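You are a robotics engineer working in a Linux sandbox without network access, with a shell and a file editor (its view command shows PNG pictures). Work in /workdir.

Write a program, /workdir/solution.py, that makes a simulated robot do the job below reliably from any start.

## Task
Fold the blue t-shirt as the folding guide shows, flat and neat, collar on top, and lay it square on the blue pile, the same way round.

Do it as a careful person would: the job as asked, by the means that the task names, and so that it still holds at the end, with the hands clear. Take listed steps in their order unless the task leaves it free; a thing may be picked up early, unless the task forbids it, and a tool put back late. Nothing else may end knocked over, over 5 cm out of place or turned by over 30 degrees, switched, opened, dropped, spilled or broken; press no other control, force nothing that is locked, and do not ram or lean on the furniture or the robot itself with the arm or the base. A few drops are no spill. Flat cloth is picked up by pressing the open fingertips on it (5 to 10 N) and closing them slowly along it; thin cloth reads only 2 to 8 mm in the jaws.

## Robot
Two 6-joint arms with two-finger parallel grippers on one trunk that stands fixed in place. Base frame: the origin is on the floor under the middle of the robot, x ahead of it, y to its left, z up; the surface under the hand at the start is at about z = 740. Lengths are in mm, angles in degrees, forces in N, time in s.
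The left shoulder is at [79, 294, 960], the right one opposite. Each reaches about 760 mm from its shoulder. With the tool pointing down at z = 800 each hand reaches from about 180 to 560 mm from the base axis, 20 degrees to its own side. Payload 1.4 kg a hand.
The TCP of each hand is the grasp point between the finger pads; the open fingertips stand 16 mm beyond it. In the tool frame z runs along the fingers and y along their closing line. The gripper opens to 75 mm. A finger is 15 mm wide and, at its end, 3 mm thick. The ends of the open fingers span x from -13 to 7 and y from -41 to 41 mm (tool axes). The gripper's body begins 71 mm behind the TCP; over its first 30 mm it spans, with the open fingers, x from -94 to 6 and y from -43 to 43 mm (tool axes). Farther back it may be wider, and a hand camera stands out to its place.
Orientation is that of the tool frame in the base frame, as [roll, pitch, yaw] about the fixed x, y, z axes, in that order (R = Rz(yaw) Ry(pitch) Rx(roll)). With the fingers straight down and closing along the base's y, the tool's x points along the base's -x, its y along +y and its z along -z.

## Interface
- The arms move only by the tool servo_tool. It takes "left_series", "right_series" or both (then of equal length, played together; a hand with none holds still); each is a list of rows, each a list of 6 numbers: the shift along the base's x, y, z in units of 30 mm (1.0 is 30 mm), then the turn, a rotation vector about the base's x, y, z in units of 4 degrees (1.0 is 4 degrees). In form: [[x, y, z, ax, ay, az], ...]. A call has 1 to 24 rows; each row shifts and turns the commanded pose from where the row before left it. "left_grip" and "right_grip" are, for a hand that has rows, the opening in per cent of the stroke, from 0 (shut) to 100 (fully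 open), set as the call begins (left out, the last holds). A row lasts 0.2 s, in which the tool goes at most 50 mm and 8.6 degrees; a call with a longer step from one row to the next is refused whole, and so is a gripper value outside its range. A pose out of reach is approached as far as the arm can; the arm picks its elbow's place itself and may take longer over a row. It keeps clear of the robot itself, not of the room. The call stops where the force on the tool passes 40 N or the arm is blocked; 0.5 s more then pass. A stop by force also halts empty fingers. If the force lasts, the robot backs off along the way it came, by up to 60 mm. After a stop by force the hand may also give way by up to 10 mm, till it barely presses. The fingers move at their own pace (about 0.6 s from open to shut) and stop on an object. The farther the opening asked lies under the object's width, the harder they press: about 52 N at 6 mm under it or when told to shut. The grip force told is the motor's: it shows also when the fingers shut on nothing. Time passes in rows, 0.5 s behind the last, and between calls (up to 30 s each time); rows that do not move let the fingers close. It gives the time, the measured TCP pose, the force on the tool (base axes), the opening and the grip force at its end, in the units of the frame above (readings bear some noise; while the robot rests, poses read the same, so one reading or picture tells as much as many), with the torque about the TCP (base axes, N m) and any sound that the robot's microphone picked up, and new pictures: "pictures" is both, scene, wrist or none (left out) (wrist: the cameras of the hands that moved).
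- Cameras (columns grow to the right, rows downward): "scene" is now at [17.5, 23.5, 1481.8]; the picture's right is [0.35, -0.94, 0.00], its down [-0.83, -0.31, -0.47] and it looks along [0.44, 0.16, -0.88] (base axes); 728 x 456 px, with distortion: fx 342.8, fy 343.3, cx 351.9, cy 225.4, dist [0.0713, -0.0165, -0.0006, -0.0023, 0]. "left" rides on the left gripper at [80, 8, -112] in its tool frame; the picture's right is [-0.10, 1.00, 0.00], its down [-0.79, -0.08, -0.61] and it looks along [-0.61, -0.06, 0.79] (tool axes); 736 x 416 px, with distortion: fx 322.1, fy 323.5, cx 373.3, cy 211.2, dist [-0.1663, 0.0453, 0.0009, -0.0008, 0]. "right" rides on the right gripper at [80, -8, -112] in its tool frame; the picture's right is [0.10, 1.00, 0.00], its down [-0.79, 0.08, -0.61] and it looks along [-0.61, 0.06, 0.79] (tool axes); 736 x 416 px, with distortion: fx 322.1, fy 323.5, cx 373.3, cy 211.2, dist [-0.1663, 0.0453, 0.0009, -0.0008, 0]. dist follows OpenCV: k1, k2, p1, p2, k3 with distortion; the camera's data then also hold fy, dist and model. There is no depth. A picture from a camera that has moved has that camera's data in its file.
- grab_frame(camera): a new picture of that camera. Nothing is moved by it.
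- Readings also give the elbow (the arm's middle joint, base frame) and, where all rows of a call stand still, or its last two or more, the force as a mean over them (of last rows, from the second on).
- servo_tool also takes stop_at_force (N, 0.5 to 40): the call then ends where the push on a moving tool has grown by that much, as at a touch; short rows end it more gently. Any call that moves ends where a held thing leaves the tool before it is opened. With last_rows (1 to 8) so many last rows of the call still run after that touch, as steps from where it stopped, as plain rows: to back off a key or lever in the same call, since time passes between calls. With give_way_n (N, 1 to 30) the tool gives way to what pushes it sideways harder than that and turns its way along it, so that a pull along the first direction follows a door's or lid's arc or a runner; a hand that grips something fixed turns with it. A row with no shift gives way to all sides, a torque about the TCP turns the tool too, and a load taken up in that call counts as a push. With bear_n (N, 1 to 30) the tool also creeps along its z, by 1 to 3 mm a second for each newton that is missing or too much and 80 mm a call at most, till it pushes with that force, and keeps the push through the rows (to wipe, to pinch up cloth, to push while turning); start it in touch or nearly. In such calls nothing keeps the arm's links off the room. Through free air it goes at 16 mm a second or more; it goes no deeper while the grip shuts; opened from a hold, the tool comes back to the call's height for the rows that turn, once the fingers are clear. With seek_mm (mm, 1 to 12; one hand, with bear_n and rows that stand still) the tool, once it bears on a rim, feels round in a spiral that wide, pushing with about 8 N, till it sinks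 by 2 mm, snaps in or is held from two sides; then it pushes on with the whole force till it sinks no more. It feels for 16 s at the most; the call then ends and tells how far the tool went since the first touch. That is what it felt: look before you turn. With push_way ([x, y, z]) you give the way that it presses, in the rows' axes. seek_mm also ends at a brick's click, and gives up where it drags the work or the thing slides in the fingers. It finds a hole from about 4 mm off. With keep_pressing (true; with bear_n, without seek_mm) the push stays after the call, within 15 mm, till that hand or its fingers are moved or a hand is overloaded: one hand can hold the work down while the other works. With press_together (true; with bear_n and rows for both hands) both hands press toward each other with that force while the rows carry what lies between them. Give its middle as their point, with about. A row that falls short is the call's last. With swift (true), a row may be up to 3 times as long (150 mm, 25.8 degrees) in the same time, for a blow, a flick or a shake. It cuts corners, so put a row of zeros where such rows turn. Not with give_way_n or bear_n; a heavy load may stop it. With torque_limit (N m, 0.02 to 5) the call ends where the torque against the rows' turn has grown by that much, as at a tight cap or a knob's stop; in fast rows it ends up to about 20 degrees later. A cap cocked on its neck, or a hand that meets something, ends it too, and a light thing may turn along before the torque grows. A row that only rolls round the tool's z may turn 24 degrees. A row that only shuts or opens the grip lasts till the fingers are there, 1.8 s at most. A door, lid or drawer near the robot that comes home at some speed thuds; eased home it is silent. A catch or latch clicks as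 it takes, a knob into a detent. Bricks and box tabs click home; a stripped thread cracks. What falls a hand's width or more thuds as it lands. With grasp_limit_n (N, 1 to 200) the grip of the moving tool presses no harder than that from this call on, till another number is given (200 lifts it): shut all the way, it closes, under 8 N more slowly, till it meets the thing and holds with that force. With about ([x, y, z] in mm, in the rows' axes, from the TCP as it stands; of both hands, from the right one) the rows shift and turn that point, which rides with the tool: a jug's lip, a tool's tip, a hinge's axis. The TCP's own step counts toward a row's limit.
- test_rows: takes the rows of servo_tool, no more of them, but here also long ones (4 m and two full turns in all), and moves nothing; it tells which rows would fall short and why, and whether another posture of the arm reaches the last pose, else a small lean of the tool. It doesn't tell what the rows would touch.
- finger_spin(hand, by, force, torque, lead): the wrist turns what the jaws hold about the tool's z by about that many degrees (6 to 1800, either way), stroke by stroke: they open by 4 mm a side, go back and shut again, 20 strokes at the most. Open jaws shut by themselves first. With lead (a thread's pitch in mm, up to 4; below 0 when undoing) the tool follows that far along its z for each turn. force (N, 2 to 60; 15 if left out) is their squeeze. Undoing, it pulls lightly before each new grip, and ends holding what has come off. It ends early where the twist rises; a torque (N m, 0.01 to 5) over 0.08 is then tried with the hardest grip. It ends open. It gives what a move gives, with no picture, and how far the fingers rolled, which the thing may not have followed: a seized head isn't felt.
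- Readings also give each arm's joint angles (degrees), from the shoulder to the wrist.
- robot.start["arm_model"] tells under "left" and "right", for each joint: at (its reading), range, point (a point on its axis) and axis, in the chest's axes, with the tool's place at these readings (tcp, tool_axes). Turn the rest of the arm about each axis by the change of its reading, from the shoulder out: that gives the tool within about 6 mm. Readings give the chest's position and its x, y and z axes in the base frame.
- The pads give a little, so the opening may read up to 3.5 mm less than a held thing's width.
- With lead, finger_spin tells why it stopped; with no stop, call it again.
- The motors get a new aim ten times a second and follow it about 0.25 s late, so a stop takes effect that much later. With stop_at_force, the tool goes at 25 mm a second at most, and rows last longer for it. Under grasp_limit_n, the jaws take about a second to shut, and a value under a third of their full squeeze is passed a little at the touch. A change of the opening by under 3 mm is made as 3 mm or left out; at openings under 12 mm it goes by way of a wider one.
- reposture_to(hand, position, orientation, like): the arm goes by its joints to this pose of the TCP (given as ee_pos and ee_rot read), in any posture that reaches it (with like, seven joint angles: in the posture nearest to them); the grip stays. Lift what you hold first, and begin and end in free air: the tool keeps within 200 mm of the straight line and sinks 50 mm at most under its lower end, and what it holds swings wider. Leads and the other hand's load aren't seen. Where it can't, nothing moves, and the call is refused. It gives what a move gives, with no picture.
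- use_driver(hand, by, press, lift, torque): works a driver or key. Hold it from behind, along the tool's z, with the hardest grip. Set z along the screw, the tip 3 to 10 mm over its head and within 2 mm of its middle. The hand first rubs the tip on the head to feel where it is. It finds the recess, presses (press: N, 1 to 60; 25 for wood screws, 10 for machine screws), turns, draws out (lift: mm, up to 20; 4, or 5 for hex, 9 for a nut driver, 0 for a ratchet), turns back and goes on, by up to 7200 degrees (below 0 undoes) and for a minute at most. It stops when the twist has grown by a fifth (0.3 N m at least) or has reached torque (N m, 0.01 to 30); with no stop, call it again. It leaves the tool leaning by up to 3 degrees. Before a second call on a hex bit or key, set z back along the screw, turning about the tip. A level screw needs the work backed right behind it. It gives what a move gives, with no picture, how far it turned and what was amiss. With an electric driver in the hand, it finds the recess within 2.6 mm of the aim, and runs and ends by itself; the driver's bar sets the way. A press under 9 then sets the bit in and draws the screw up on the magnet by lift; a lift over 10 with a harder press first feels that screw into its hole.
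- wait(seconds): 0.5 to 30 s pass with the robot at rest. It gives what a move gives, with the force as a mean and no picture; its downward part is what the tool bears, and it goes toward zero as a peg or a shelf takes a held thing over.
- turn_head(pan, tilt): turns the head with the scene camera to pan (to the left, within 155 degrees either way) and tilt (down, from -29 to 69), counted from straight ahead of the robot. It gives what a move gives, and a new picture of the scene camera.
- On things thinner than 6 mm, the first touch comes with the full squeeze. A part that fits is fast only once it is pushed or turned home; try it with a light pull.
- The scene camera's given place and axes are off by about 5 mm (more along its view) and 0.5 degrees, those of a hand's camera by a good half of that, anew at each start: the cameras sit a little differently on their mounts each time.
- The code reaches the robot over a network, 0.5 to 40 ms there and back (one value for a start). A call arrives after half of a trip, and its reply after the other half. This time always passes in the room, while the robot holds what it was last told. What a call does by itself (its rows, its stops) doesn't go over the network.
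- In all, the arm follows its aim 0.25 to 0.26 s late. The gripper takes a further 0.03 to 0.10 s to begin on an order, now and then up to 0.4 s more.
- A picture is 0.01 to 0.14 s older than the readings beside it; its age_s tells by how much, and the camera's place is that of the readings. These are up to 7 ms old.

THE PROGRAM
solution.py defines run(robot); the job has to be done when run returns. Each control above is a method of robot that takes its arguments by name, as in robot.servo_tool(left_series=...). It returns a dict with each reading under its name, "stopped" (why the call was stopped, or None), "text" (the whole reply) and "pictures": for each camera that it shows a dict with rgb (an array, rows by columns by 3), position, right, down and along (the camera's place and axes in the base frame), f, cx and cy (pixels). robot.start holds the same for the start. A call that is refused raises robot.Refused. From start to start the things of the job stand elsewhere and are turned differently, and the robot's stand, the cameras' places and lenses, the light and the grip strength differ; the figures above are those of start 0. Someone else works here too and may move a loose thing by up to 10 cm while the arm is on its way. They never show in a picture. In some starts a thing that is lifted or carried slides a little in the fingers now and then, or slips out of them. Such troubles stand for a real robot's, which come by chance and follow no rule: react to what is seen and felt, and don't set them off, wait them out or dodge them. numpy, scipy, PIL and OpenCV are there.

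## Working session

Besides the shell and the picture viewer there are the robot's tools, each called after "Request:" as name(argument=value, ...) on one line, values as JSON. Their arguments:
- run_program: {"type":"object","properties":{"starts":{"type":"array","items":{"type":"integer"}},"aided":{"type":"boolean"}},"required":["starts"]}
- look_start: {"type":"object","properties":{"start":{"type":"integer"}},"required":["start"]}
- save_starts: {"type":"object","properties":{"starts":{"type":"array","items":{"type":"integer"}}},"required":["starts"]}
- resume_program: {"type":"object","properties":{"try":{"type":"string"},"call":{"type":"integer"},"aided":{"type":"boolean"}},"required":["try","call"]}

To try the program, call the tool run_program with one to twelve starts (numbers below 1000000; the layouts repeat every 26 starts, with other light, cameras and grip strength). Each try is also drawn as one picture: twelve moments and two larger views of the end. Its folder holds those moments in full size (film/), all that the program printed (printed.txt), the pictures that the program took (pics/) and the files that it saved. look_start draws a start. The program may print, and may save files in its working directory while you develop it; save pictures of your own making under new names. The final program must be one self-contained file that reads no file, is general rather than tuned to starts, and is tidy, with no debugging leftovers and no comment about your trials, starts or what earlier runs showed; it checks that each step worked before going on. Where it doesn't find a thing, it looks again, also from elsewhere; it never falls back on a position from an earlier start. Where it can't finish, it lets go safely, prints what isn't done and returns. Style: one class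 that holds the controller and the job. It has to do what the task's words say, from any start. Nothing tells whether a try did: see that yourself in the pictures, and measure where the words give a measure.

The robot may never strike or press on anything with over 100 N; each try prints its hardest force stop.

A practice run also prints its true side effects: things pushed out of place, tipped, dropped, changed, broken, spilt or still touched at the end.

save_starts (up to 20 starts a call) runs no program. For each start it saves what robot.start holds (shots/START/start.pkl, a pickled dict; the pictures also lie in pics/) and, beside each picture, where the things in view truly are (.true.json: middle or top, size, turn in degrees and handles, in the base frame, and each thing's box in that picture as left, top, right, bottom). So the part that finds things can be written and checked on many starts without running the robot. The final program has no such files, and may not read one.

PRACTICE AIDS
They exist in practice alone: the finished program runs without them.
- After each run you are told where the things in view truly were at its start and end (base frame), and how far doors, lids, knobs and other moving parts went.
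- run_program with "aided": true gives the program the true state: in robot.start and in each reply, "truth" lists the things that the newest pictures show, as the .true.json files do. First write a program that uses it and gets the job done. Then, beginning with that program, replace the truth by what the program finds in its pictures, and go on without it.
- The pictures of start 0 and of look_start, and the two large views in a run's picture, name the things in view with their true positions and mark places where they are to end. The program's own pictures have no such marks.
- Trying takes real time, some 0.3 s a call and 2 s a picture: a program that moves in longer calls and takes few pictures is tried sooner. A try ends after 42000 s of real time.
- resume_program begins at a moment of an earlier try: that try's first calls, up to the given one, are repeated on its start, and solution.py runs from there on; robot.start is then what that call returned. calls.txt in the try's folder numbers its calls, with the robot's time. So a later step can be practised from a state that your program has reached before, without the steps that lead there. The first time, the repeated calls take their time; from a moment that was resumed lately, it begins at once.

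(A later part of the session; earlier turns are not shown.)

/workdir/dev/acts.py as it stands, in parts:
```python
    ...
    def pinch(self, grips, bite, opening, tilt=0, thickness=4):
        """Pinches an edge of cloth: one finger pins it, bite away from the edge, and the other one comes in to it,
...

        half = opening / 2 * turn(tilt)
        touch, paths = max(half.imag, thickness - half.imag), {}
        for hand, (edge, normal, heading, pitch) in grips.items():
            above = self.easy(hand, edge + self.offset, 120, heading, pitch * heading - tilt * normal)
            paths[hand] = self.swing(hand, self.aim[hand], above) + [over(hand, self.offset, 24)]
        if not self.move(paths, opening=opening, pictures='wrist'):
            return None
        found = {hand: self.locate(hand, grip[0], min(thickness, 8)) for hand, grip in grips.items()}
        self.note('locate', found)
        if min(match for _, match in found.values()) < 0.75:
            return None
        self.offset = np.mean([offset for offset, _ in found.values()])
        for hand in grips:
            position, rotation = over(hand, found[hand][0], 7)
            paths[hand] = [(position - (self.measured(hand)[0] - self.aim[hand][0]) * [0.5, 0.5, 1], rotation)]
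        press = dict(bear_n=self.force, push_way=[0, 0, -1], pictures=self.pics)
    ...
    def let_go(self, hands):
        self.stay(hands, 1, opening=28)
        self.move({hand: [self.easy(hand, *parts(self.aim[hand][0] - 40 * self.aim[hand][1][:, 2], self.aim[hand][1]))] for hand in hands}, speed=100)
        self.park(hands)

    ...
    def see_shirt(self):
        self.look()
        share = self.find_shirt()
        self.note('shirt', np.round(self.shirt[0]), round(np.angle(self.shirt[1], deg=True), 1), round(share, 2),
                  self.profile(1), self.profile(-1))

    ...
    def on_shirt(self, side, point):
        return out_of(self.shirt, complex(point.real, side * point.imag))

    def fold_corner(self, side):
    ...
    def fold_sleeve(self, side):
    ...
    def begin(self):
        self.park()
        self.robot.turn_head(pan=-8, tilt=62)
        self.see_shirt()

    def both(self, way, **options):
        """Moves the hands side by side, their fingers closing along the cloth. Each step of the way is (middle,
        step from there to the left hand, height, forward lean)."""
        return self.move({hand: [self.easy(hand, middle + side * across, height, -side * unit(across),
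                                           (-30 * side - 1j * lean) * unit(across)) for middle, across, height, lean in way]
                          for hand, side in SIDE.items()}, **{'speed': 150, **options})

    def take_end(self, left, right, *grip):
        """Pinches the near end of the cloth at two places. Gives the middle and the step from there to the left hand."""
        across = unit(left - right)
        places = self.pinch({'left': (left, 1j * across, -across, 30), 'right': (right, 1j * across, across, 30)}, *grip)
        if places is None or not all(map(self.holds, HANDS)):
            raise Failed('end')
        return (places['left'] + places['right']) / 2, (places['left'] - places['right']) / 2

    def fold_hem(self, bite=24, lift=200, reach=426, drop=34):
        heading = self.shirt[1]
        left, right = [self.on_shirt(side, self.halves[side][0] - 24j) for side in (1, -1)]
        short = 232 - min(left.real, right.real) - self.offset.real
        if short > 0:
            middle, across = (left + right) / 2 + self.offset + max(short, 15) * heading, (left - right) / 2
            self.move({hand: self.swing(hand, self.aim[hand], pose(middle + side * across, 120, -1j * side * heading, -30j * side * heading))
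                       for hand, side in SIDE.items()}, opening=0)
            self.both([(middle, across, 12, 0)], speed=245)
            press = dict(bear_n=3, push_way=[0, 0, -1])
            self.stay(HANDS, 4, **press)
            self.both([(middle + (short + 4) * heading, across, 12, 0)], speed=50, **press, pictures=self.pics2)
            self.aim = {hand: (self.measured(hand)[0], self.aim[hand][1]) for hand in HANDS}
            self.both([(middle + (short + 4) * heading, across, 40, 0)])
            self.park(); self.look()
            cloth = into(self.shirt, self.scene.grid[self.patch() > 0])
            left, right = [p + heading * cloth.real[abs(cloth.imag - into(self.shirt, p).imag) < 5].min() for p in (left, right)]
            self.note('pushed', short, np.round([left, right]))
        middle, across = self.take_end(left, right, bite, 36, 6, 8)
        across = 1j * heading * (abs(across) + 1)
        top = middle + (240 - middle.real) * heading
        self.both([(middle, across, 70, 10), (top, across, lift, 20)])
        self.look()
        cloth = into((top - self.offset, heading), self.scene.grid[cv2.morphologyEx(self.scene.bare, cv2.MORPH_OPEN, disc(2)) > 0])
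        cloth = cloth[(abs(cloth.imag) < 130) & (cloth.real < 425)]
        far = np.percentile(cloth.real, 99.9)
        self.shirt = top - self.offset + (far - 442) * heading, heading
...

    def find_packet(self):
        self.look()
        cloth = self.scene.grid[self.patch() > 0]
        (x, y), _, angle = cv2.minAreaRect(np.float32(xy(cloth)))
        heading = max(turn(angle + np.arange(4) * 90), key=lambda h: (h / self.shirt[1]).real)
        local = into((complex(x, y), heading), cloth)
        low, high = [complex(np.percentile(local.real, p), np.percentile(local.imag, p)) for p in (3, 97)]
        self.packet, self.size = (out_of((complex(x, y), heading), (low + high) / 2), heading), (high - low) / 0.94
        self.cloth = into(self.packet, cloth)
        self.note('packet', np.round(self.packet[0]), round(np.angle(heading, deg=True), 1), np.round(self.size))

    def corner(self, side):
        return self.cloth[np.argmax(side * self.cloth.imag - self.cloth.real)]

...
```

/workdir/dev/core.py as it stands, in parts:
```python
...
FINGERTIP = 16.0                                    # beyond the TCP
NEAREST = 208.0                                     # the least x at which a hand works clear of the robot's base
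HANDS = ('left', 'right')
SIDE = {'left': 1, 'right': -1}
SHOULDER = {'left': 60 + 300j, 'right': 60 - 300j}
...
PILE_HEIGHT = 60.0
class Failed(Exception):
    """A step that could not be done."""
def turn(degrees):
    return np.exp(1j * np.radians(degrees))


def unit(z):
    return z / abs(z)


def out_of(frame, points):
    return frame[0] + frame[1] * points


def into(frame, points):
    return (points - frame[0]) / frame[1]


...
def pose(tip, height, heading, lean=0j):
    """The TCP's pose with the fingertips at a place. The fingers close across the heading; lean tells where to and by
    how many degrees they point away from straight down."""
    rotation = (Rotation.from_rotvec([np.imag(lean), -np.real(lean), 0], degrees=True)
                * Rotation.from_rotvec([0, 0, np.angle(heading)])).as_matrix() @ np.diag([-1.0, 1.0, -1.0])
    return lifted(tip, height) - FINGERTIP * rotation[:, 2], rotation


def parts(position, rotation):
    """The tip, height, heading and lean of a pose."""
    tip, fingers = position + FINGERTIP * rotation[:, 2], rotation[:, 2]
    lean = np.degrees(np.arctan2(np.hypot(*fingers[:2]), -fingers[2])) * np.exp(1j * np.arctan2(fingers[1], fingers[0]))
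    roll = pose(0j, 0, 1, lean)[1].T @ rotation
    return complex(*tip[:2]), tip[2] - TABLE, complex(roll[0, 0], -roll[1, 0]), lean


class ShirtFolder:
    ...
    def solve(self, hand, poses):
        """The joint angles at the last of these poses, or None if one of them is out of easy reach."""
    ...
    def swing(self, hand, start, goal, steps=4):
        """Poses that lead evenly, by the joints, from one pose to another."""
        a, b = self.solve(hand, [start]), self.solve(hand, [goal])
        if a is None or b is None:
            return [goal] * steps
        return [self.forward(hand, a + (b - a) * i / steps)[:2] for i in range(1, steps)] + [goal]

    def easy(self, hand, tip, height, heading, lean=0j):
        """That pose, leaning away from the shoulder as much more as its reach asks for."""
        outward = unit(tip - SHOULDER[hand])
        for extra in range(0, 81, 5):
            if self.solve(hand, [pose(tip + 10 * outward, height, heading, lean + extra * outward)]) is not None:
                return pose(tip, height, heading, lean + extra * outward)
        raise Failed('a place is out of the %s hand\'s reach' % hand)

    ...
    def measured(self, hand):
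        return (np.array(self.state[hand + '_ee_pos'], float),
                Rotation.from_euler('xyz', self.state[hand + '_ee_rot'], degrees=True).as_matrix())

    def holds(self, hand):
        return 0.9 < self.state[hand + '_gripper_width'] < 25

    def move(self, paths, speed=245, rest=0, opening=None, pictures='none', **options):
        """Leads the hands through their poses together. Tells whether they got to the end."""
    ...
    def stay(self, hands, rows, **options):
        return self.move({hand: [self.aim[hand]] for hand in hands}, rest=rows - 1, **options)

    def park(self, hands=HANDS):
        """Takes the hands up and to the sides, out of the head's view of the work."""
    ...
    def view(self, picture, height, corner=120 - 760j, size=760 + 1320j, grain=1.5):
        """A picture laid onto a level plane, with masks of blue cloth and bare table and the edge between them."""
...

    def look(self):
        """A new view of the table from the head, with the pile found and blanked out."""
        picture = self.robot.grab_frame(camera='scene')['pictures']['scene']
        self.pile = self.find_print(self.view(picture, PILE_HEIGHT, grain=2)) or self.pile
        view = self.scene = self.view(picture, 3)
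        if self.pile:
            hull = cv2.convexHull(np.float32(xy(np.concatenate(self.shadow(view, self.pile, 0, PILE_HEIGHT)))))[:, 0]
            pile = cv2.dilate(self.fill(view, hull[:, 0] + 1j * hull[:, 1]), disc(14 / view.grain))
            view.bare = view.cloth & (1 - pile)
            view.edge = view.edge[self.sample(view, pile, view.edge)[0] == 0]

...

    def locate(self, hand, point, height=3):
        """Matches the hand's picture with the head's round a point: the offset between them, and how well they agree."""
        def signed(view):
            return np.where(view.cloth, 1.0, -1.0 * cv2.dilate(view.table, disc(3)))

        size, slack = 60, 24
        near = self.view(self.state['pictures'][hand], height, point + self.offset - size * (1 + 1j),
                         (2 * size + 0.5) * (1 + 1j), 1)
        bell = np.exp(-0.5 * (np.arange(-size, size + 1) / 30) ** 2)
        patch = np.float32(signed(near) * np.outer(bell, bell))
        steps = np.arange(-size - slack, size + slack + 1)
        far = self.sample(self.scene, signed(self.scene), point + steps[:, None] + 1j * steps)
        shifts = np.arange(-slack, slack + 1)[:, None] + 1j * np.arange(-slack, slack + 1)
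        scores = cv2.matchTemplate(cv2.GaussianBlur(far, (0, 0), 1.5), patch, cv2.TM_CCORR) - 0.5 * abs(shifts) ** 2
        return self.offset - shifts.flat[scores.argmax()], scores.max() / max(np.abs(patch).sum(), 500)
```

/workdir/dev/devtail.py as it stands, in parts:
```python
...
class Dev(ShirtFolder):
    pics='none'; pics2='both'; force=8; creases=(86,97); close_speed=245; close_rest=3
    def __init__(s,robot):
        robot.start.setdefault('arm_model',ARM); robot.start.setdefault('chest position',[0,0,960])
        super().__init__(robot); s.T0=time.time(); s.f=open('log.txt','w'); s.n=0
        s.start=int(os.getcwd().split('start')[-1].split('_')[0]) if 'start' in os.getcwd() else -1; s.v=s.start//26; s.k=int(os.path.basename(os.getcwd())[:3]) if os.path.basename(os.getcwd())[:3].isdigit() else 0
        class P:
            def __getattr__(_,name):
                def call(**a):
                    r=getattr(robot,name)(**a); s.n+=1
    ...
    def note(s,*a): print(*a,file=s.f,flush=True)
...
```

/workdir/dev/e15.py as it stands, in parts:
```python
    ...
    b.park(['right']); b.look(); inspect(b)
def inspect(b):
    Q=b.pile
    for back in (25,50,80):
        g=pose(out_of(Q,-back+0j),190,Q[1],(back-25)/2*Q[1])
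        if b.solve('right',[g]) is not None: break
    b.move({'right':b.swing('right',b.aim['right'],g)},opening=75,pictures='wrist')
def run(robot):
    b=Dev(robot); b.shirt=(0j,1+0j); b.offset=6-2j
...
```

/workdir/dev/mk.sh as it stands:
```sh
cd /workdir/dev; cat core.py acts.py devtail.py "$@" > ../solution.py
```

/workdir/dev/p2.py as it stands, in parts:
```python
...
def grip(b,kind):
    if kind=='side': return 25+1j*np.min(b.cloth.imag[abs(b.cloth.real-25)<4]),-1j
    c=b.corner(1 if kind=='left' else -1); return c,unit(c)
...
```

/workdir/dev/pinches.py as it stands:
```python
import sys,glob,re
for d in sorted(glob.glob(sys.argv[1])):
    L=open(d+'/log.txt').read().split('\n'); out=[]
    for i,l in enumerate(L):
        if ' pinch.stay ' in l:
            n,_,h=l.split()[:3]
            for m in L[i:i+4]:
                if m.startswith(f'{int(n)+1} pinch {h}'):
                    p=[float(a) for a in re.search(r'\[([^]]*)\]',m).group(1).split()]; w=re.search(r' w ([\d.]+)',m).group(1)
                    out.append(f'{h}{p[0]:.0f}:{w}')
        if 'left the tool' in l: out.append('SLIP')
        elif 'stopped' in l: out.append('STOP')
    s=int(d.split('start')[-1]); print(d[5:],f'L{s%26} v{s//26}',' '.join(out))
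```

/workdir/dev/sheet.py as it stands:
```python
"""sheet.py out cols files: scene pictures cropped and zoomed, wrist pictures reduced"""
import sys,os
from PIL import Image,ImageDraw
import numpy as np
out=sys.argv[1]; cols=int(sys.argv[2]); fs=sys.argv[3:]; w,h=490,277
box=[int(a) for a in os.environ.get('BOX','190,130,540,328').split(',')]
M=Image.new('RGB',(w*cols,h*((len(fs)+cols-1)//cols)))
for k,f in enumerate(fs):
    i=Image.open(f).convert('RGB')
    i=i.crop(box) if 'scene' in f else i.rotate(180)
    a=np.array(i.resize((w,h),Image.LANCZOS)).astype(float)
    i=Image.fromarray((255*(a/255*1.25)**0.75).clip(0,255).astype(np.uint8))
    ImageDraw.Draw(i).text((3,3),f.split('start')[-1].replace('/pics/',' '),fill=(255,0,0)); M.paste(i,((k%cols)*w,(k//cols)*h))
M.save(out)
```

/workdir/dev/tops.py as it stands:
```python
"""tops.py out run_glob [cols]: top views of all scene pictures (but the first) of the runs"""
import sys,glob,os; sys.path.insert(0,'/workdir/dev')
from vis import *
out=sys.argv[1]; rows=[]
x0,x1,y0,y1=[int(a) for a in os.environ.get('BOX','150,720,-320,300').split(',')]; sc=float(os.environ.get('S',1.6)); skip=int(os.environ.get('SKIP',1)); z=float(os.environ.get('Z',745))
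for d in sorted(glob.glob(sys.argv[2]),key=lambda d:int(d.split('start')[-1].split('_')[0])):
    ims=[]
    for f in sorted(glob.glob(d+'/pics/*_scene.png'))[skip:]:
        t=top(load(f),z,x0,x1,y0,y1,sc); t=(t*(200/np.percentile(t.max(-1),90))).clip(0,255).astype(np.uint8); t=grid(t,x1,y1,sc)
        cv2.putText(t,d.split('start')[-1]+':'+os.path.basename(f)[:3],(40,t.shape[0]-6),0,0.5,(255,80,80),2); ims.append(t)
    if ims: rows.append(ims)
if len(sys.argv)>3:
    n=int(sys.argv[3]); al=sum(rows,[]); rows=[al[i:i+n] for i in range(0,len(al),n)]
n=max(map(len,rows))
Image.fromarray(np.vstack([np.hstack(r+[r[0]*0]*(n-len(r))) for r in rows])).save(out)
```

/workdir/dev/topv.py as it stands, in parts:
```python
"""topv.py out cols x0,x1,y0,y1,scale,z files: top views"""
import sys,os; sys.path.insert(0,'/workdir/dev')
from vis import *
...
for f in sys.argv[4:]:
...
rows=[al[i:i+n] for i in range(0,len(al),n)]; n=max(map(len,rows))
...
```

```bash
cd /workdir; cp dev/acts.py dev/acts_v2.py; python3 - <<'EOF'
import re
c=open('dev/core.py').read()
c=c.replace("    def look(self):\n","    def look(self, height=3):\n").replace("view = self.scene = self.view(picture, 3)","view = self.scene = self.view(picture, height)")
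c=c.replace("def locate(self, hand, point, height=3):","def locate(self, hand, point):").replace("self.state['pictures'][hand], height, point","self.state['pictures'][hand], self.scene.height, point")
c=c.replace("NEAREST = 208.0                                     # the least x at which a hand works clear of the robot's base\n",
"NEAREST = 208.0                                     # the least x at which a hand works clear of the robot's base\nHEM_X = 234.0                                       # the same for a hand that closes along x\n")
open('dev/core.py','w').write(c)
a=open('dev/acts.py').read()
a=a.replace("self.locate(hand, grip[0], min(thickness, 8))","self.locate(hand, grip[0])")
i=a.index("        short = 232 -"); j=a.index("        middle, across = self.take_end(left, right, bite, 36, 6, 8)")
a=a[:i]+a[j:]
a=a.replace("reach=426","reach=414").replace("    def find_packet(self):\n        self.look()","    def find_packet(self):\n        self.look(10)")
a=a[:a.index("    def corner(self, side):")]
a+='''    def slide(self, places, shift, opening):
        """Presses open fingertips on the cloth and draws it along the table."""
        def poses(*way):
            return {hand: [pose(place + self.offset + step, height, *stances[hand]) for step, height in way]
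                    for hand, place in places.items()}

        stances = {}
        for hand, place in places.items():
            far = max(place + self.offset, place + self.offset + shift, key=lambda p: abs(p - SHOULDER[hand]))
            stances[hand] = parts(*self.easy(hand, far, 0, unit(far - SHOULDER[hand])))[2:]
        press = dict(bear_n=self.slide_force, push_way=[0, 0, -1])
        if (self.move({hand: self.swing(hand, self.aim[hand], path[0]) + path[1:] for hand, path in poses((0, 70), (0, 9)).items()},
                      opening=opening) and self.stay(places, 6, **press)):
            self.move(poses((shift, 9)), speed=60, pictures=self.pics, **press)
        self.aim.update({hand: (self.measured(hand)[0], self.aim[hand][1]) for hand in places})
        self.park(list(places))

    def make_room(self, places, opening):
        for _ in range(3):
            short = HEM_X - min((self.on_shirt(side, 58j) + self.offset).real for side in (1, -1))
            self.note('short', round(short))
            if short <= 0:
                return
            points = [out_of(self.shirt, place) for place in places]
            hands = HANDS if len(points) == 2 else [HANDS[int(points[0].imag < 0)]]
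            self.slide(dict(zip(hands, points)), short + 8, opening)
            self.shirt = self.shirt[0] + short / 2, self.shirt[1]
            self.see_shirt()

    def side_edge(self, side, u):
        return out_of(self.packet, complex(u, side * np.max(side * self.cloth.imag[abs(self.cloth.real - u) < 4])))

    def turn_over(self, side, ends=(-70, 60), bite=32, opening=46, top=160, pull=240, drop=26):
        """Takes one side of the packet with both hands, one behind the other, and lays it over like a page."""
        def lead(way, **options):
            return self.move({hand: [self.easy(hand, places[hand] + normal * out, height, heading, leans[hand])
                                     for out, height in way] for hand in HANDS}, **options)

        near, far, heading = HANDS[side > 0], HANDS[side < 0], self.packet[1]
        normal, places, leans = 1j * side * heading, {}, {}
        for hand, u, tilt, pitch, lean in ((near, ends[0], 12, 20, 28), (far, ends[1], 18, 0, -18)):
            edge = self.side_edge(side, u)
            while pitch < 36 and self.solve(hand, [pose(edge + self.offset + 8 * heading - normal * d, h, heading, pitch * heading - tilt * normal)
                                                   for d, h in ((5, 30), (bite + 4, 0))]) is None:
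                pitch += 3
            self.note('pitch', hand, pitch)
            place = self.pinch({hand: (edge, normal, heading, pitch)}, bite, opening, tilt, 18)
            if place is None or not self.holds(hand):
                raise Failed('scoop')
            places[hand], leans[hand] = parts(*self.aim[hand])[0], pitch * heading + lean * normal
            if hand == near:
                self.move({hand: [pose(places[hand], 10, heading, leans[hand])]})
        end = -40 if side > 0 else max(40, self.pile[0].imag + 330)
        out = side * (end - places[near].imag) + pull
        lead([(0, 30), (0.25 * out, 0.6 * top), (out, top - 15), (out, top)], speed=150, pictures=self.pics2)
        lead([(out - pull * share, height) for share, height in ((0.25, top - 3), (0.5, 0.85 * top), (0.72, 0.6 * top), (0.9, 0.3 * top), (1, drop))], speed=150, pictures=self.pics2)
        self.stay(HANDS, 1, opening=28)
        lead([(out - pull - 22, drop), (out - pull - 22, 90)], speed=100)
        self.move({hand: [(self.aim[hand][0] + [0, 70 * SIDE[hand], 0], self.aim[hand][1])] for hand in HANDS})
        self.park()

    def lay_on_pile(self, lift=175, bite=32, opening=46, tilt=18):
        def on_pile(v, height, lean=tilt):
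            return self.easy('right', out_of(self.pile, -8 + 1j * v) + self.offset, height, self.pile[1], 1j * lean * self.pile[1])

        heading, edge = self.packet[1], self.side_edge(-1, 0)
        if self.pinch({'right': (edge, -1j * heading, heading, 5)}, bite, opening, tilt, 18) is None or not self.holds('right'):
            raise Failed('scoop')
        start, foot = parts(*self.aim['right'])[0], out_of(self.pile, -8 + 110j) + self.offset
        end = into(self.packet, edge).imag + 2
        path = [self.easy('right', p, 30, heading, 1j * tilt * heading) for p in (start, start + unit(foot - start) * max(abs(foot - start) - 120, 0))]
        self.move({'right': path + [on_pile(110, lift)]}, speed=150, pictures=self.pics2)
        rise = min(lift - PILE_HEIGHT, 172)
        self.move({'right': [on_pile(end + 178 - np.sqrt(174 ** 2 - h ** 2), PILE_HEIGHT + h) for h in np.linspace(rise, 45, 5)] + [on_pile(end, PILE_HEIGHT + 22)]},
                  speed=150, pictures=self.pics2)
        self.let_go(['right'])
'''
open('dev/acts.py','w').write(a)
d=open('dev/devtail.py').read()
d=d.replace("creases=(86,97); close_speed=245; close_rest=3","creases=(79,97); close_speed=40; close_rest=1; slide_force=6")
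d+='''def inspect(b):
    Q=b.pile
    for back in (10,40,70):
        g=pose(out_of(Q,-back+0j),200,Q[1],(back-50)/2*Q[1])
        if b.solve('right',[g]) is not None: break
    b.move({'right':b.swing('right',b.aim['right'],g)},opening=75,pictures='wrist')
'''
open('dev/devtail.py','w').write(d)
EOF
cat > dev/p3.py <<'EOF'
def rest(b,v):
    b.fold_hem(); b.find_packet()
    b.turn_over(1 if b.packet[0].imag<15 else -1); b.find_packet()
    b.lay_on_pile(lift=(175,205,245)[v%3]); b.look(); inspect(b)
def run(robot):
    b=Dev(robot); v=b.v
    try:
        b.begin()
        if v%2==0: b.make_room([375+115j,375-115j],50)
        for side in (1,-1): b.fold_corner(side); b.fold_sleeve(side)
        b.note('HALVES',b.halves,b.offset)
        b.make_room([385],30)
        rest(b,v)
    except Failed as e: print('FAILED',e); b.note('FAILED',e)
EOF
cat > dev/dry.py <<'EOF'
def run(robot):
    b=Dev(robot); b.park(); b.locate=lambda *a:(0j,1)
    for v in range(3):
        b.pile=(338-425j,turn(-8)); b.shirt=(223-15j,turn(-2)); b.halves={1:[90j],-1:[90j]}; b.rim=lambda s:np.arange(0,400)+92j
        b.slide({'left':570+100j,'right':570-130j},40,50); b.slide({'right':580},40,30)
        rest(b,v); print(v,b.state['time_s'])
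    b.turn_over(-1)
EOF
sh dev/mk.sh p3.py dry.py; python3 dev/fake.py 24 /workdir/runs/029_start336/pics/082_scene.png | tail; sh dev/mk.sh p3.py;  python3 dev/fake.py 24 /workdir/runs/029_start336/pics/003_scene.png | tail -5
```

```text
0 94.10000000000002
1 184.89999999999998
2 276.0999999999999
time 305.1999999999999
FAILED the hem's corner cannot be folded in
time 91.9
```

Request:
run_program(starts=[492,480,519,496,541,586], aided=true)

```text
start 492: the program ran to its end; ended at 153 s after 82 calls; force stops 0; side effects: none; picture: runs/036_start492/film.png
truly, at the start (base frame, mm): blue t-shirt middle [454.0, -22.0, 742.0], its own corners (two of the hem, then the upper outer ends) [[218.0, -183.0, 742.0], [227.0, 150.0, 742.0], [573.0, 227.0, 742.0], [563.0, -277.0, 743.0]], the middle of its top edge [657.0, -27.0, 742.0], 100% lying open; folded blue t-shirt middle [338.0, -425.0, 792.0], turned -98.0 degrees; folded blue t-shirt middle [340.0, -433.0, 771.0], turned -97.0 degrees; folded blue t-shirt middle [346.0, -430.0, 750.0], turned -100.0 degrees
truly, at the end (base frame, mm): blue t-shirt middle [355.0, -351.0, 787.0], its own corners (two of the hem, then the upper outer ends) [[465.0, -342.0, 754.0], [415.0, -477.0, 811.0], [345.0, -271.0, 745.0], [411.0, -321.0, 744.0]], the middle of its top edge [451.0, -278.0, 742.0], 34% lying open; folded blue t-shirt middle [337.0, -432.0, 792.0], turned -97.0 degrees; folded blue t-shirt middle [340.0, -434.0, 771.0], turned -97.0 degrees; folded blue t-shirt middle [346.0, -430.0, 750.0], turned -100.0 degrees; folding guide middle [748.0, -174.0, 873.0], turned -94.0 degrees

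start 480: the program ran to its end; ended at 104 s after 55 calls; force stops 1, the hardest at 50 N; side effects: family tee is still touched; picture: runs/036_start480/film.png
truly, at the start (base frame, mm): blue t-shirt middle [435.0, 61.0, 742.0], its own corners (two of the hem, then the upper outer ends) [[248.0, -154.0, 742.0], [171.0, 170.0, 742.0], [487.0, 332.0, 744.0], [605.0, -158.0, 743.0]], the middle of its top edge [632.0, 108.0, 742.0], 100% lying open; folded blue t-shirt middle [418.0, -345.0, 792.0], turned -93.0 degrees; folded blue t-shirt middle [421.0, -354.0, 771.0], turned -92.0 degrees; folded blue t-shirt middle [426.0, -350.0, 750.0], turned -95.0 degrees
truly, at the end (base frame, mm): blue t-shirt middle [468.0, 61.0, 748.0], its own corners (two of the hem, then the upper outer ends) [[254.0, 20.0, 765.0], [247.0, 23.0, 757.0], [569.0, 38.0, 763.0], [562.0, 122.0, 773.0]], the middle of its top edge [663.0, 107.0, 742.0], 47% lying open; folded blue t-shirt middle [418.0, -345.0, 792.0], turned -93.0 degrees; folded blue t-shirt middle [426.0, -350.0, 750.0], turned -95.0 degrees; folded blue t-shirt middle [421.0, -354.0, 771.0], turned -92.0 degrees
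FAILED end

start 519: the program ran to its end; ended at 164 s after 82 calls; force stops 0; side effects: none; picture: runs/036_start519/film.png
truly, at the start (base frame, mm): blue t-shirt middle [440.0, 33.0, 742.0], its own corners (two of the hem, then the upper outer ends) [[222.0, -151.0, 742.0], [196.0, 181.0, 742.0], [535.0, 294.0, 743.0], [574.0, -209.0, 743.0]], the middle of its top edge [642.0, 49.0, 742.0], 100% lying open; folded blue t-shirt middle [317.0, -274.0, 792.0], turned -85.0 degrees; folded blue t-shirt middle [324.0, -278.0, 771.0], turned -84.0 degrees; folded blue t-shirt middle [328.0, -273.0, 750.0], turned -87.0 degrees
truly, at the end (base frame, mm): blue t-shirt middle [305.0, -234.0, 804.0], its own corners (two of the hem, then the upper outer ends) [[334.0, -97.0, 750.0], [356.0, -121.0, 754.0], [340.0, -241.0, 823.0], [365.0, -162.0, 803.0]], the middle of its top edge [397.0, -282.0, 804.0], 32% lying open; folded blue t-shirt middle [317.0, -274.0, 792.0], turned -85.0 degrees; folded blue t-shirt middle [324.0, -278.0, 771.0], turned -84.0 degrees; folded blue t-shirt middle [328.0, -273.0, 750.0], turned -87.0 degrees

start 496: the program ran to its end; ended at 90 s after 47 calls; force stops 1, the hardest at 45 N; side effects: family tee is still touched; picture: runs/036_start496/film.png
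truly, at the start (base frame, mm): blue t-shirt middle [412.0, -55.0, 742.0], its own corners (two of the hem, then the upper outer ends) [[192.0, -237.0, 742.0], [169.0, 95.0, 742.0], [509.0, 204.0, 743.0], [543.0, -299.0, 743.0]], the middle of its top edge [614.0, -42.0, 742.0], 100% lying open; folded blue t-shirt middle [481.0, -470.0, 792.0], turned -91.0 degrees; folded blue t-shirt middle [484.0, -478.0, 771.0], turned -90.0 degrees; folded blue t-shirt middle [490.0, -474.0, 750.0], turned -93.0 degrees
truly, at the end (base frame, mm): blue t-shirt middle [474.0, -44.0, 749.0], its own corners (two of the hem, then the upper outer ends) [[262.0, -64.0, 749.0], [258.0, -46.0, 754.0], [577.0, -70.0, 758.0], [586.0, 6.0, 770.0]], the middle of its top edge [674.0, -36.0, 742.0], 49% lying open; folded blue t-shirt middle [481.0, -470.0, 792.0], turned -91.0 degrees; folded blue t-shirt middle [490.0, -474.0, 750.0], turned -93.0 degrees; folded blue t-shirt middle [484.0, -478.0, 771.0], turned -90.0 degrees
FAILED end

start 541: the program ran to its end; ended at 167 s after 82 calls; force stops 0; side effects: none; picture: runs/036_start541/film.png
truly, at the start (base frame, mm): blue t-shirt middle [478.0, 24.0, 742.0], its own corners (two of the hem, then the upper outer ends) [[260.0, -160.0, 742.0], [234.0, 172.0, 742.0], [572.0, 284.0, 743.0], [612.0, -219.0, 743.0]], the middle of its top edge [680.0, 40.0, 742.0], 100% lying open
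truly, at the end (base frame, mm): blue t-shirt middle [399.0, -444.0, 808.0], its own corners (two of the hem, then the upper outer ends) [[518.0, -362.0, 787.0], [454.0, -513.0, 804.0], [432.0, -434.0, 819.0], [438.0, -355.0, 753.0]], the middle of its top edge [491.0, -461.0, 804.0], 32% lying open; folded blue t-shirt middle [416.0, -446.0, 792.0], turned -97.0 degrees; folded blue t-shirt middle [419.0, -456.0, 771.0], turned -96.0 degrees; folded blue t-shirt middle [424.0, -453.0, 750.0], turned -99.0 degrees

start 586: the program ran to its end; ended at 172 s after 83 calls; force stops 0; side effects: none; picture: runs/036_start586/film.png
truly, at the start (base frame, mm): blue t-shirt middle [412.0, 140.0, 742.0], its own corners (two of the hem, then the upper outer ends) [[175.0, -19.0, 742.0], [186.0, 314.0, 742.0], [535.0, 388.0, 743.0], [519.0, -116.0, 743.0]], the middle of its top edge [615.0, 133.0, 742.0], 100% lying open; folded blue t-shirt middle [417.0, -363.0, 792.0], turned -76.0 degrees; folded blue t-shirt middle [424.0, -363.0, 771.0], turned -75.0 degrees; folded blue t-shirt middle [428.0, -356.0, 750.0], turned -78.0 degrees; folding guide middle [754.0, 229.0, 873.0], turned -78.0 degrees
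truly, at the end (base frame, mm): blue t-shirt middle [405.0, -362.0, 814.0], its own corners (two of the hem, then the upper outer ends) [[453.0, -228.0, 763.0], [513.0, -401.0, 816.0], [431.0, -337.0, 808.0], [435.0, -277.0, 809.0]], the middle of its top edge [508.0, -369.0, 806.0], 30% lying open; folded blue t-shirt middle [417.0, -363.0, 792.0], turned -76.0 degrees; folded blue t-shirt middle [424.0, -363.0, 771.0], turned -75.0 degrees; folded blue t-shirt middle [428.0, -356.0, 750.0], turned -78.0 degrees
```

```bash
cd /workdir; python3 dev/pinches.py 'runs/036_*'; for d in runs/036_*; do echo $d; grep "^short\|^packet\|FAILED\|HALVES\|   !\|^pitch" $d/log.txt | cut -c1-200 | tr '\n' ';'; echo; done; SKIP=2 S=3 BOX=150,720,-330,420 python3 dev/tops.py /tmp/a.png 'runs/036_*' 7
```

```text
036_start480 L12 v18 l236:0.7 l230:3.9 l460:2.1 r293:2.6 r547:1.7 STOP STOP
036_start492 L24 v18 l266:2.3 l509:1.9 r251:2.7 r502:2.3 l260:1.9 r258:3.0 r344:4.6 l472:6.5 r398:3.0
036_start496 L2 v19 l195:1.7 l437:1.7 r217:1.7 r465:2.2 STOP STOP
036_start519 L25 v19 l217:3.0 l469:1.9 r231:2.2 r485:2.2 l254:1.6 r261:1.6 l376:3.0 r513:6.2 r470:3.5
036_start541 L21 v20 l261:1.9 l514:1.9 r283:3.2 r540:2.2 l274:1.9 r276:1.9 r366:6.4 l493:5.4 r429:5.1
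036_start586 L14 v22 l265:2.1 l505:2.2 r246:1.9 r504:1.4 l258:1.9 r252:3.0 l367:4.6 r505:3.8 r407:5.9
runs/036_start480
short 31;short -13;HALVES {1: [81.01340228771289j, (420+70.88866796965718j)], -1: [74.03123727357334j, (420+93.83444020915536j)]} (2-3j);short -6;FAILED end;
runs/036_start492
short 9;short -11;HALVES {1: [81.35830383562993j, (420+81.99233144568424j)], -1: [73.54041754547733j, (420+96.86330986933208j)]} (-1-3j);short -4;packet (413-16j) -3.9 (209+171j);pitch right 20;pitch left 0;packet (417+15j) -10.6 (205+207j);
runs/036_start496
HALVES {1: [85.30282794827303j, (420+89.17777606381802j)], -1: [87.428369517945j, (420+87.04108041425786j)]} (-2+5j);short 60;short -11;FAILED end;
runs/036_start519
HALVES {1: [77.8289773011609j, (420+105.0499932706549j)], -1: [84.55890852691715j, (420+85.71858520575813j)]} (2-6j);short 36;short -8;packet (452+40j) 3.2 (215+183j);pitch left 20;pitch right 3;packet (464+33j) 7.1 (204+194j);   ! right hand out of reach, approached as far as the arm can: row 14 (row 14: joint 6 at its end (1 is at the shoulder); short by 11.0 mm and 5.0 degrees);
runs/036_start541
short 2;short -12;HALVES {1: [83.44197474635193j, (420+96.62009598906113j)], -1: [69.04167934011107j, (420+89.1202745809776j)]} (15-3j);short -25;packet (430+15j) 0.8 (210+179j);pitch right 20;pitch left 0;packet (415+35j) 7.8 (206+204j);
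runs/036_start586
short 56;short -12;HALVES {1: [79.76656645751893j, (420+79.29818227856589j)], -1: [80.90274635529153j, (420+107.81010392552147j)]} (-2+27j);short -7;packet (441+135j) -4.1 (204+185j);pitch left 20;pitch right 12;packet (420-52j) -13.0 (200+190j);
```

```bash
cd /workdir; for s in 492 519 541 586; do ls runs/036_start$s/pics/*scene.png | tail -11 | xargs -n1 basename | tr '\n' ' '; echo; done; F=""; for s in 492 519 541 586; do L=($(ls runs/036_start$s/pics/*scene.png)); n=${#L[@]}; F="$F ${L[n-10]} ${L[n-7]} ${L[n-4]}"; done; python3 dev/topv.py /tmp/a.png 6 210,700,-170,250,1.6,750 $F; grep -h -B3 -A1 "stopped" runs/036_start480/log.txt runs/036_start496/log.txt | cut -c1-230
```

```text
044_scene.png 055_scene.png 063_scene.png 064_scene.png 069_scene.png 081_scene.png 082_scene.png 088_scene.png 094_scene.png 095_scene.png 099_scene.png 
050_scene.png 057_scene.png 065_scene.png 066_scene.png 071_scene.png 083_scene.png 084_scene.png 090_scene.png 096_scene.png 097_scene.png 101_scene.png 
045_scene.png 057_scene.png 065_scene.png 066_scene.png 071_scene.png 083_scene.png 084_scene.png 090_scene.png 096_scene.png 097_scene.png 101_scene.png 
044_scene.png 058_scene.png 066_scene.png 067_scene.png 072_scene.png 084_scene.png 085_scene.png 091_scene.png 096_scene.png 097_scene.png 101_scene.png 
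locate {'left': (np.complex128(-2+19j), np.float64(0.9005573479321021)), 'right': (np.complex128(-15-8j), np.float64(0.9533045316101741))}
54 pinch l t 101.4 [237.7 101.1 765. ] off [-1.9 -1.   0.6] F [-0.8, -0.8, 1.0] w 36.1  real 729 
54 pinch r t 101.4 [246.9 -47.4 768. ] off [-11.7  -6.9  -2.5] F [0.3, -0.3, 2.5] w 35.8  real 729 
55 pinch.stay l t 103.6 [237.1 100.2 749.4] off [ -2.5  -1.9 -15. ] F [0.0, 1.9, 3.4] w 36.0 stopped in row 6 (left hand): the force on the tool passed its limit at 50 N (the readings real 754 
55 pinch.stay r t 103.6 [246.9 -47.5 759.2] off [-11.7  -7.  -11.3] F [-1.2, -0.3, 2.4] w 35.8 stopped in row 6 (left hand): the force on the tool passed its limit at 50 N (the readings real 754 
FAILED end
--
locate {'left': (np.complex128(-15-11j), np.float64(0.9169423357504896)), 'right': (np.complex128(-9+5j), np.float64(0.9703906391501841))}
46 pinch l t 88.7 [234.6  -4.3 766.7] off [-2.  -0.8  0.1] F [0.2, 0.9, 1.8] w 35.6  real 655 
46 pinch r t 88.7 [ 245.4 -132.2  766.3] off [ -5.8  -6.1 -10.7] F [0.3, -1.0, 1.2] w 36.1  real 655 
47 pinch.stay l t 90.2 [234.5  -4.6 764.7] off [-2.1 -1.1 -1.9] F [0.1, 2.3, 4.8] w 35.6 stopped in row 5 (right hand): the force on the tool passed its limit at 45 N (the reading real 677 
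47 pinch.stay r t 90.2 [ 245.1 -131.7  757. ] off [ -6.1  -5.6 -20. ] F [-0.5, -5.3, 14.7] w 36.1 stopped in row 5 (right hand): the force on the tool passed its limit at 45 N (the reading real 677 
FAILED end
```

View /tmp/a.png

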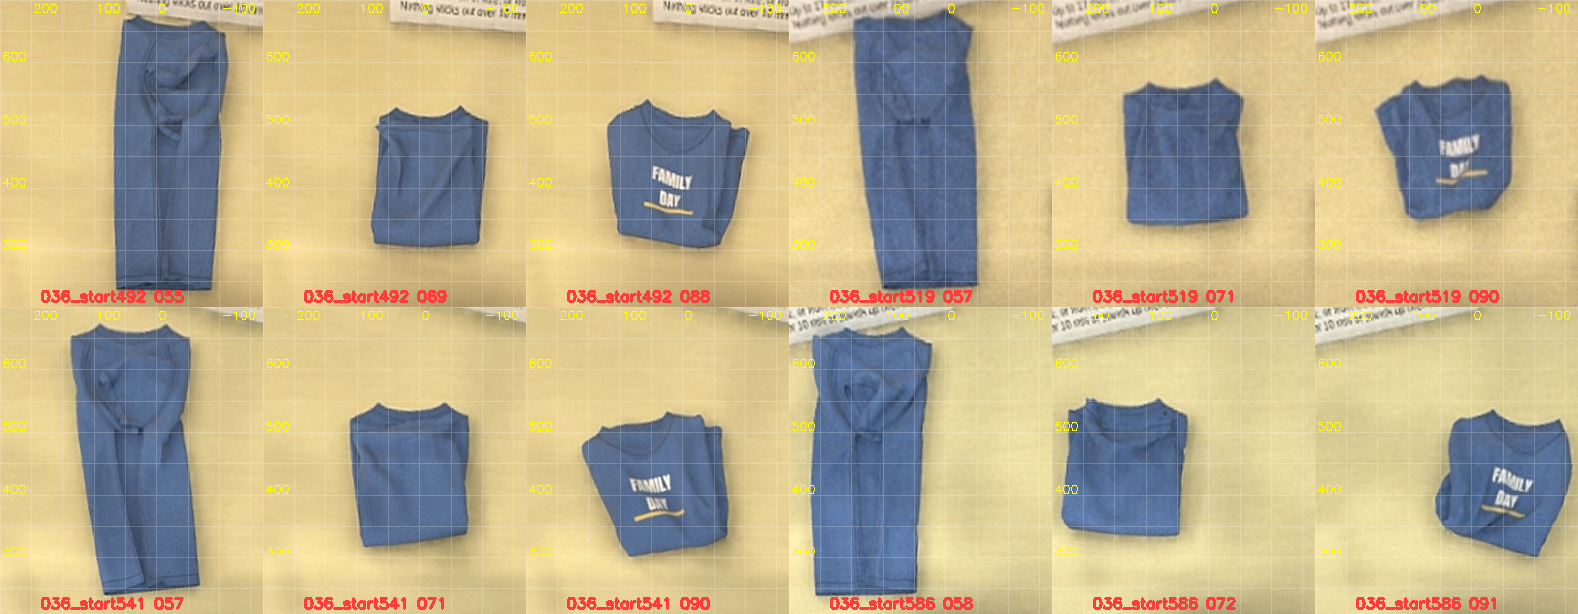

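```bash
cd /workdir; ls runs/036_start492/pics/*.png | tail -24 | xargs -n1 basename | tr '\n' ' '; A=runs/036_start492/pics; B=runs/036_start541/pics; BOX=220,110,570,308 python3 dev/sheet.py /tmp/b.png 3 $A/070_right.png $A/076_left.png $A/081_left.png $A/081_right.png $A/082_left.png $A/082_right.png $B/072_right.png $B/078_left.png $B/083_left.png $B/083_right.png $B/084_left.png $B/084_right.png; C=runs/036_start586/pics; BOX=260,110,610,308 python3 dev/sheet.py /tmp/c.png 3 $B/091_right.png $B/096_right.png $B/096_scene.png $B/097_right.png $B/101_scene.png $B/102_right.png $C/092_right.png $C/096_right.png $C/096_scene.png $C/097_right.png $C/101_scene.png $C/102_right.png
```

```text
055_scene.png 056_left.png 056_right.png 063_scene.png 064_left.png 064_right.png 064_scene.png 069_scene.png 070_right.png 076_left.png 081_left.png 081_right.png 081_scene.png 082_left.png 082_right.png 082_scene.png 088_scene.png 089_right.png 094_right.png 094_scene.png 095_right.png 095_scene.png 099_scene.png 100_right.png 
```

View /tmp/b.png

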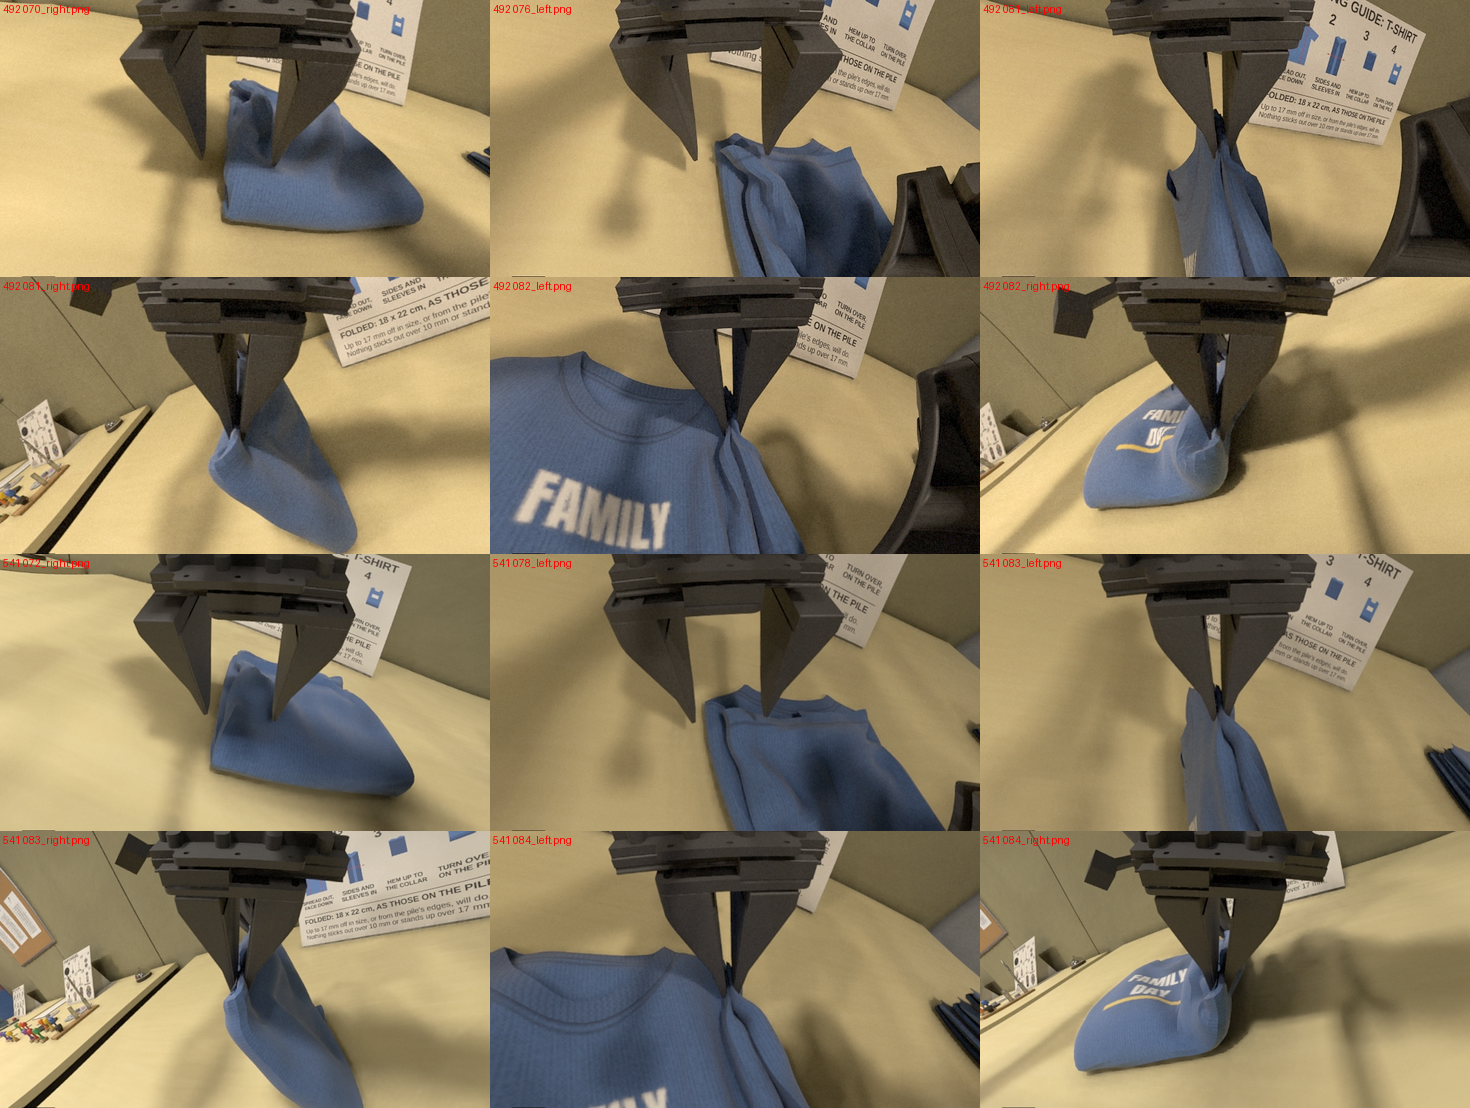

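View /tmp/c.png

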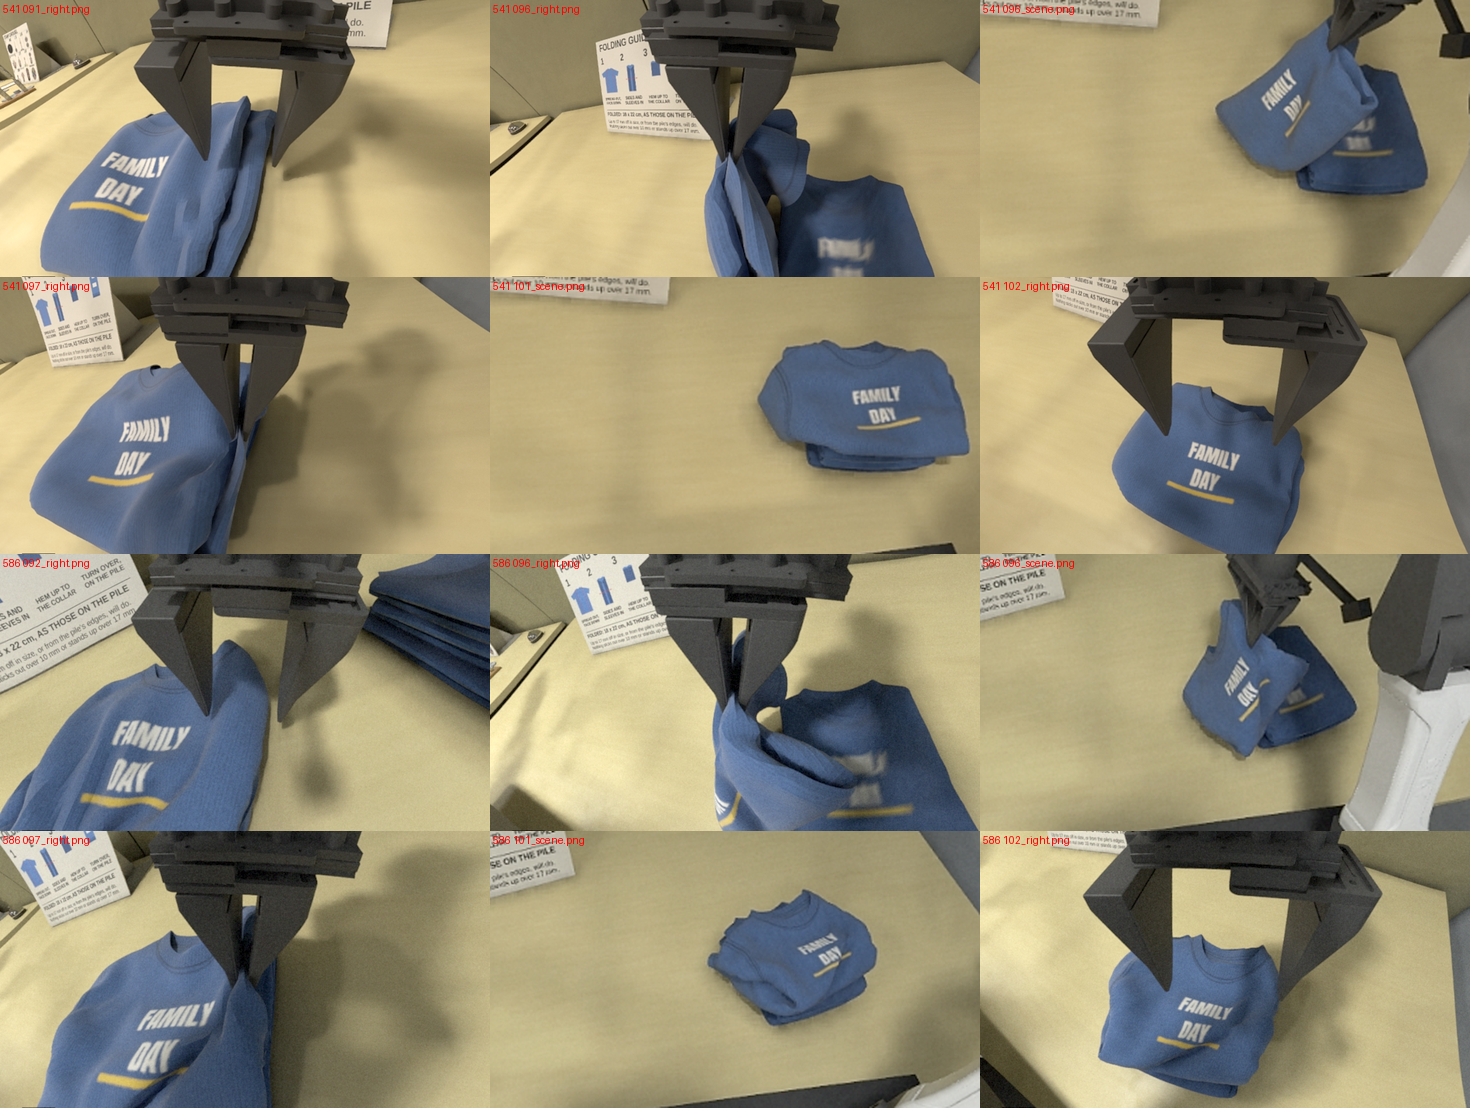

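```bash
cd /workdir; cat >> dev/acts.py <<'EOF'

    def spin(self, target, angle, force=6):
        """Turns the packet on the table under the spread fingertips of one hand."""
        middle = self.packet[0] + self.offset
        hand = HANDS[int(middle.imag < 0)]
        first = unit(middle - SHOULDER[hand]) * turn(-angle / 2)
        press = dict(bear_n=force, push_way=[0, 0, -1])
        self.move({hand: self.swing(hand, self.aim[hand], self.easy(hand, middle, 80, first)) + [self.easy(hand, middle, 20, first)]}, opening=75)
        self.stay([hand], 6, **press)
        self.move({hand: [self.easy(hand, middle + (target + self.offset - middle) * share, 20, first * turn(angle * share))
                          for share in np.arange(1, 13) / 12]}, pictures=self.pics2, **press)
        self.aim[hand] = self.measured(hand)[0], self.aim[hand][1]
        self.park([hand])
        self.shirt = self.shirt[0], self.packet[1] * turn(angle)

    def lay_down(self, target, level, bite=24, opening=38, tilt=10, inset=24):
        """Takes the packet, which lies with its collar toward the robot, by the shoulders and lays it down face up."""
        ends = []
        for side in (-1, 1):
            v = side * (np.max(side * self.cloth.imag[abs(self.cloth.real - 65) < 4]) - inset)
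            ends.append(out_of(self.packet, complex(self.cloth.real[abs(self.cloth.imag - v - 5 * side) < 3].max(), v)))
        middle, across = self.take_end(*ends, bite, opening, tilt, 14)
        heading, half, length = -self.packet[1], abs(across) + 2, 190
        self.both([(middle + out * heading, 1j * half * heading, height, lean)
                   for out, height, lean in ((0, 30, 10), (30, 110, 10), (90, 175, 5), (110, length + level + 25, 0))], pictures=self.pics2)
        end = [(out_of(target, u) + self.offset, 1j * half * target[1], level + height, lean)
               for u, height, lean in ((-108, length + 25, 0), (-108, length, 0), (-50, 175, 0), (10, 135, -5), (55, 80, -15), (80, 24, -20), (100, 24, -20))]
        self.both(end[:-1], pictures=self.pics2)
        self.stay(HANDS, 1, opening=26)
        self.both(end[-1:])
        self.park()
EOF
cat > dev/e16.py <<'EOF'
def rest(b,v):
    b.find_packet(); b.spin(385-15j,180-np.angle(b.packet[1],deg=True)); b.find_packet()
    b.lay_down((400-15j,1+0j),0); b.shirt=(0j,1+0j); b.find_packet(); b.pile=b.packet; inspect(b)
def run(robot):
    b=Dev(robot); b.shirt=(0j,1+0j); b.offset=4-2j
    try: rest(b,0)
    except Failed as e: print('FAILED',e)
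EOF
cat > dev/dry.py <<'EOF'
def run(robot):
    b=Dev(robot); b.park(); b.locate=lambda *a:(0j,1)
    b.pile=(338-425j,turn(-8)); b.shirt=(223-15j,turn(-2)); b.halves={1:[90j],-1:[90j]}; b.rim=lambda s:np.arange(0,400)+92j
    rest(b,0); print(b.state['time_s'])
EOF
sh dev/mk.sh e16.py dry.py; python3 dev/fake.py 24 /workdir/runs/029_start336/pics/082_scene.png | tail; sh dev/mk.sh e16.py
```

```text
42.900000000000006
time 42.900000000000006
```

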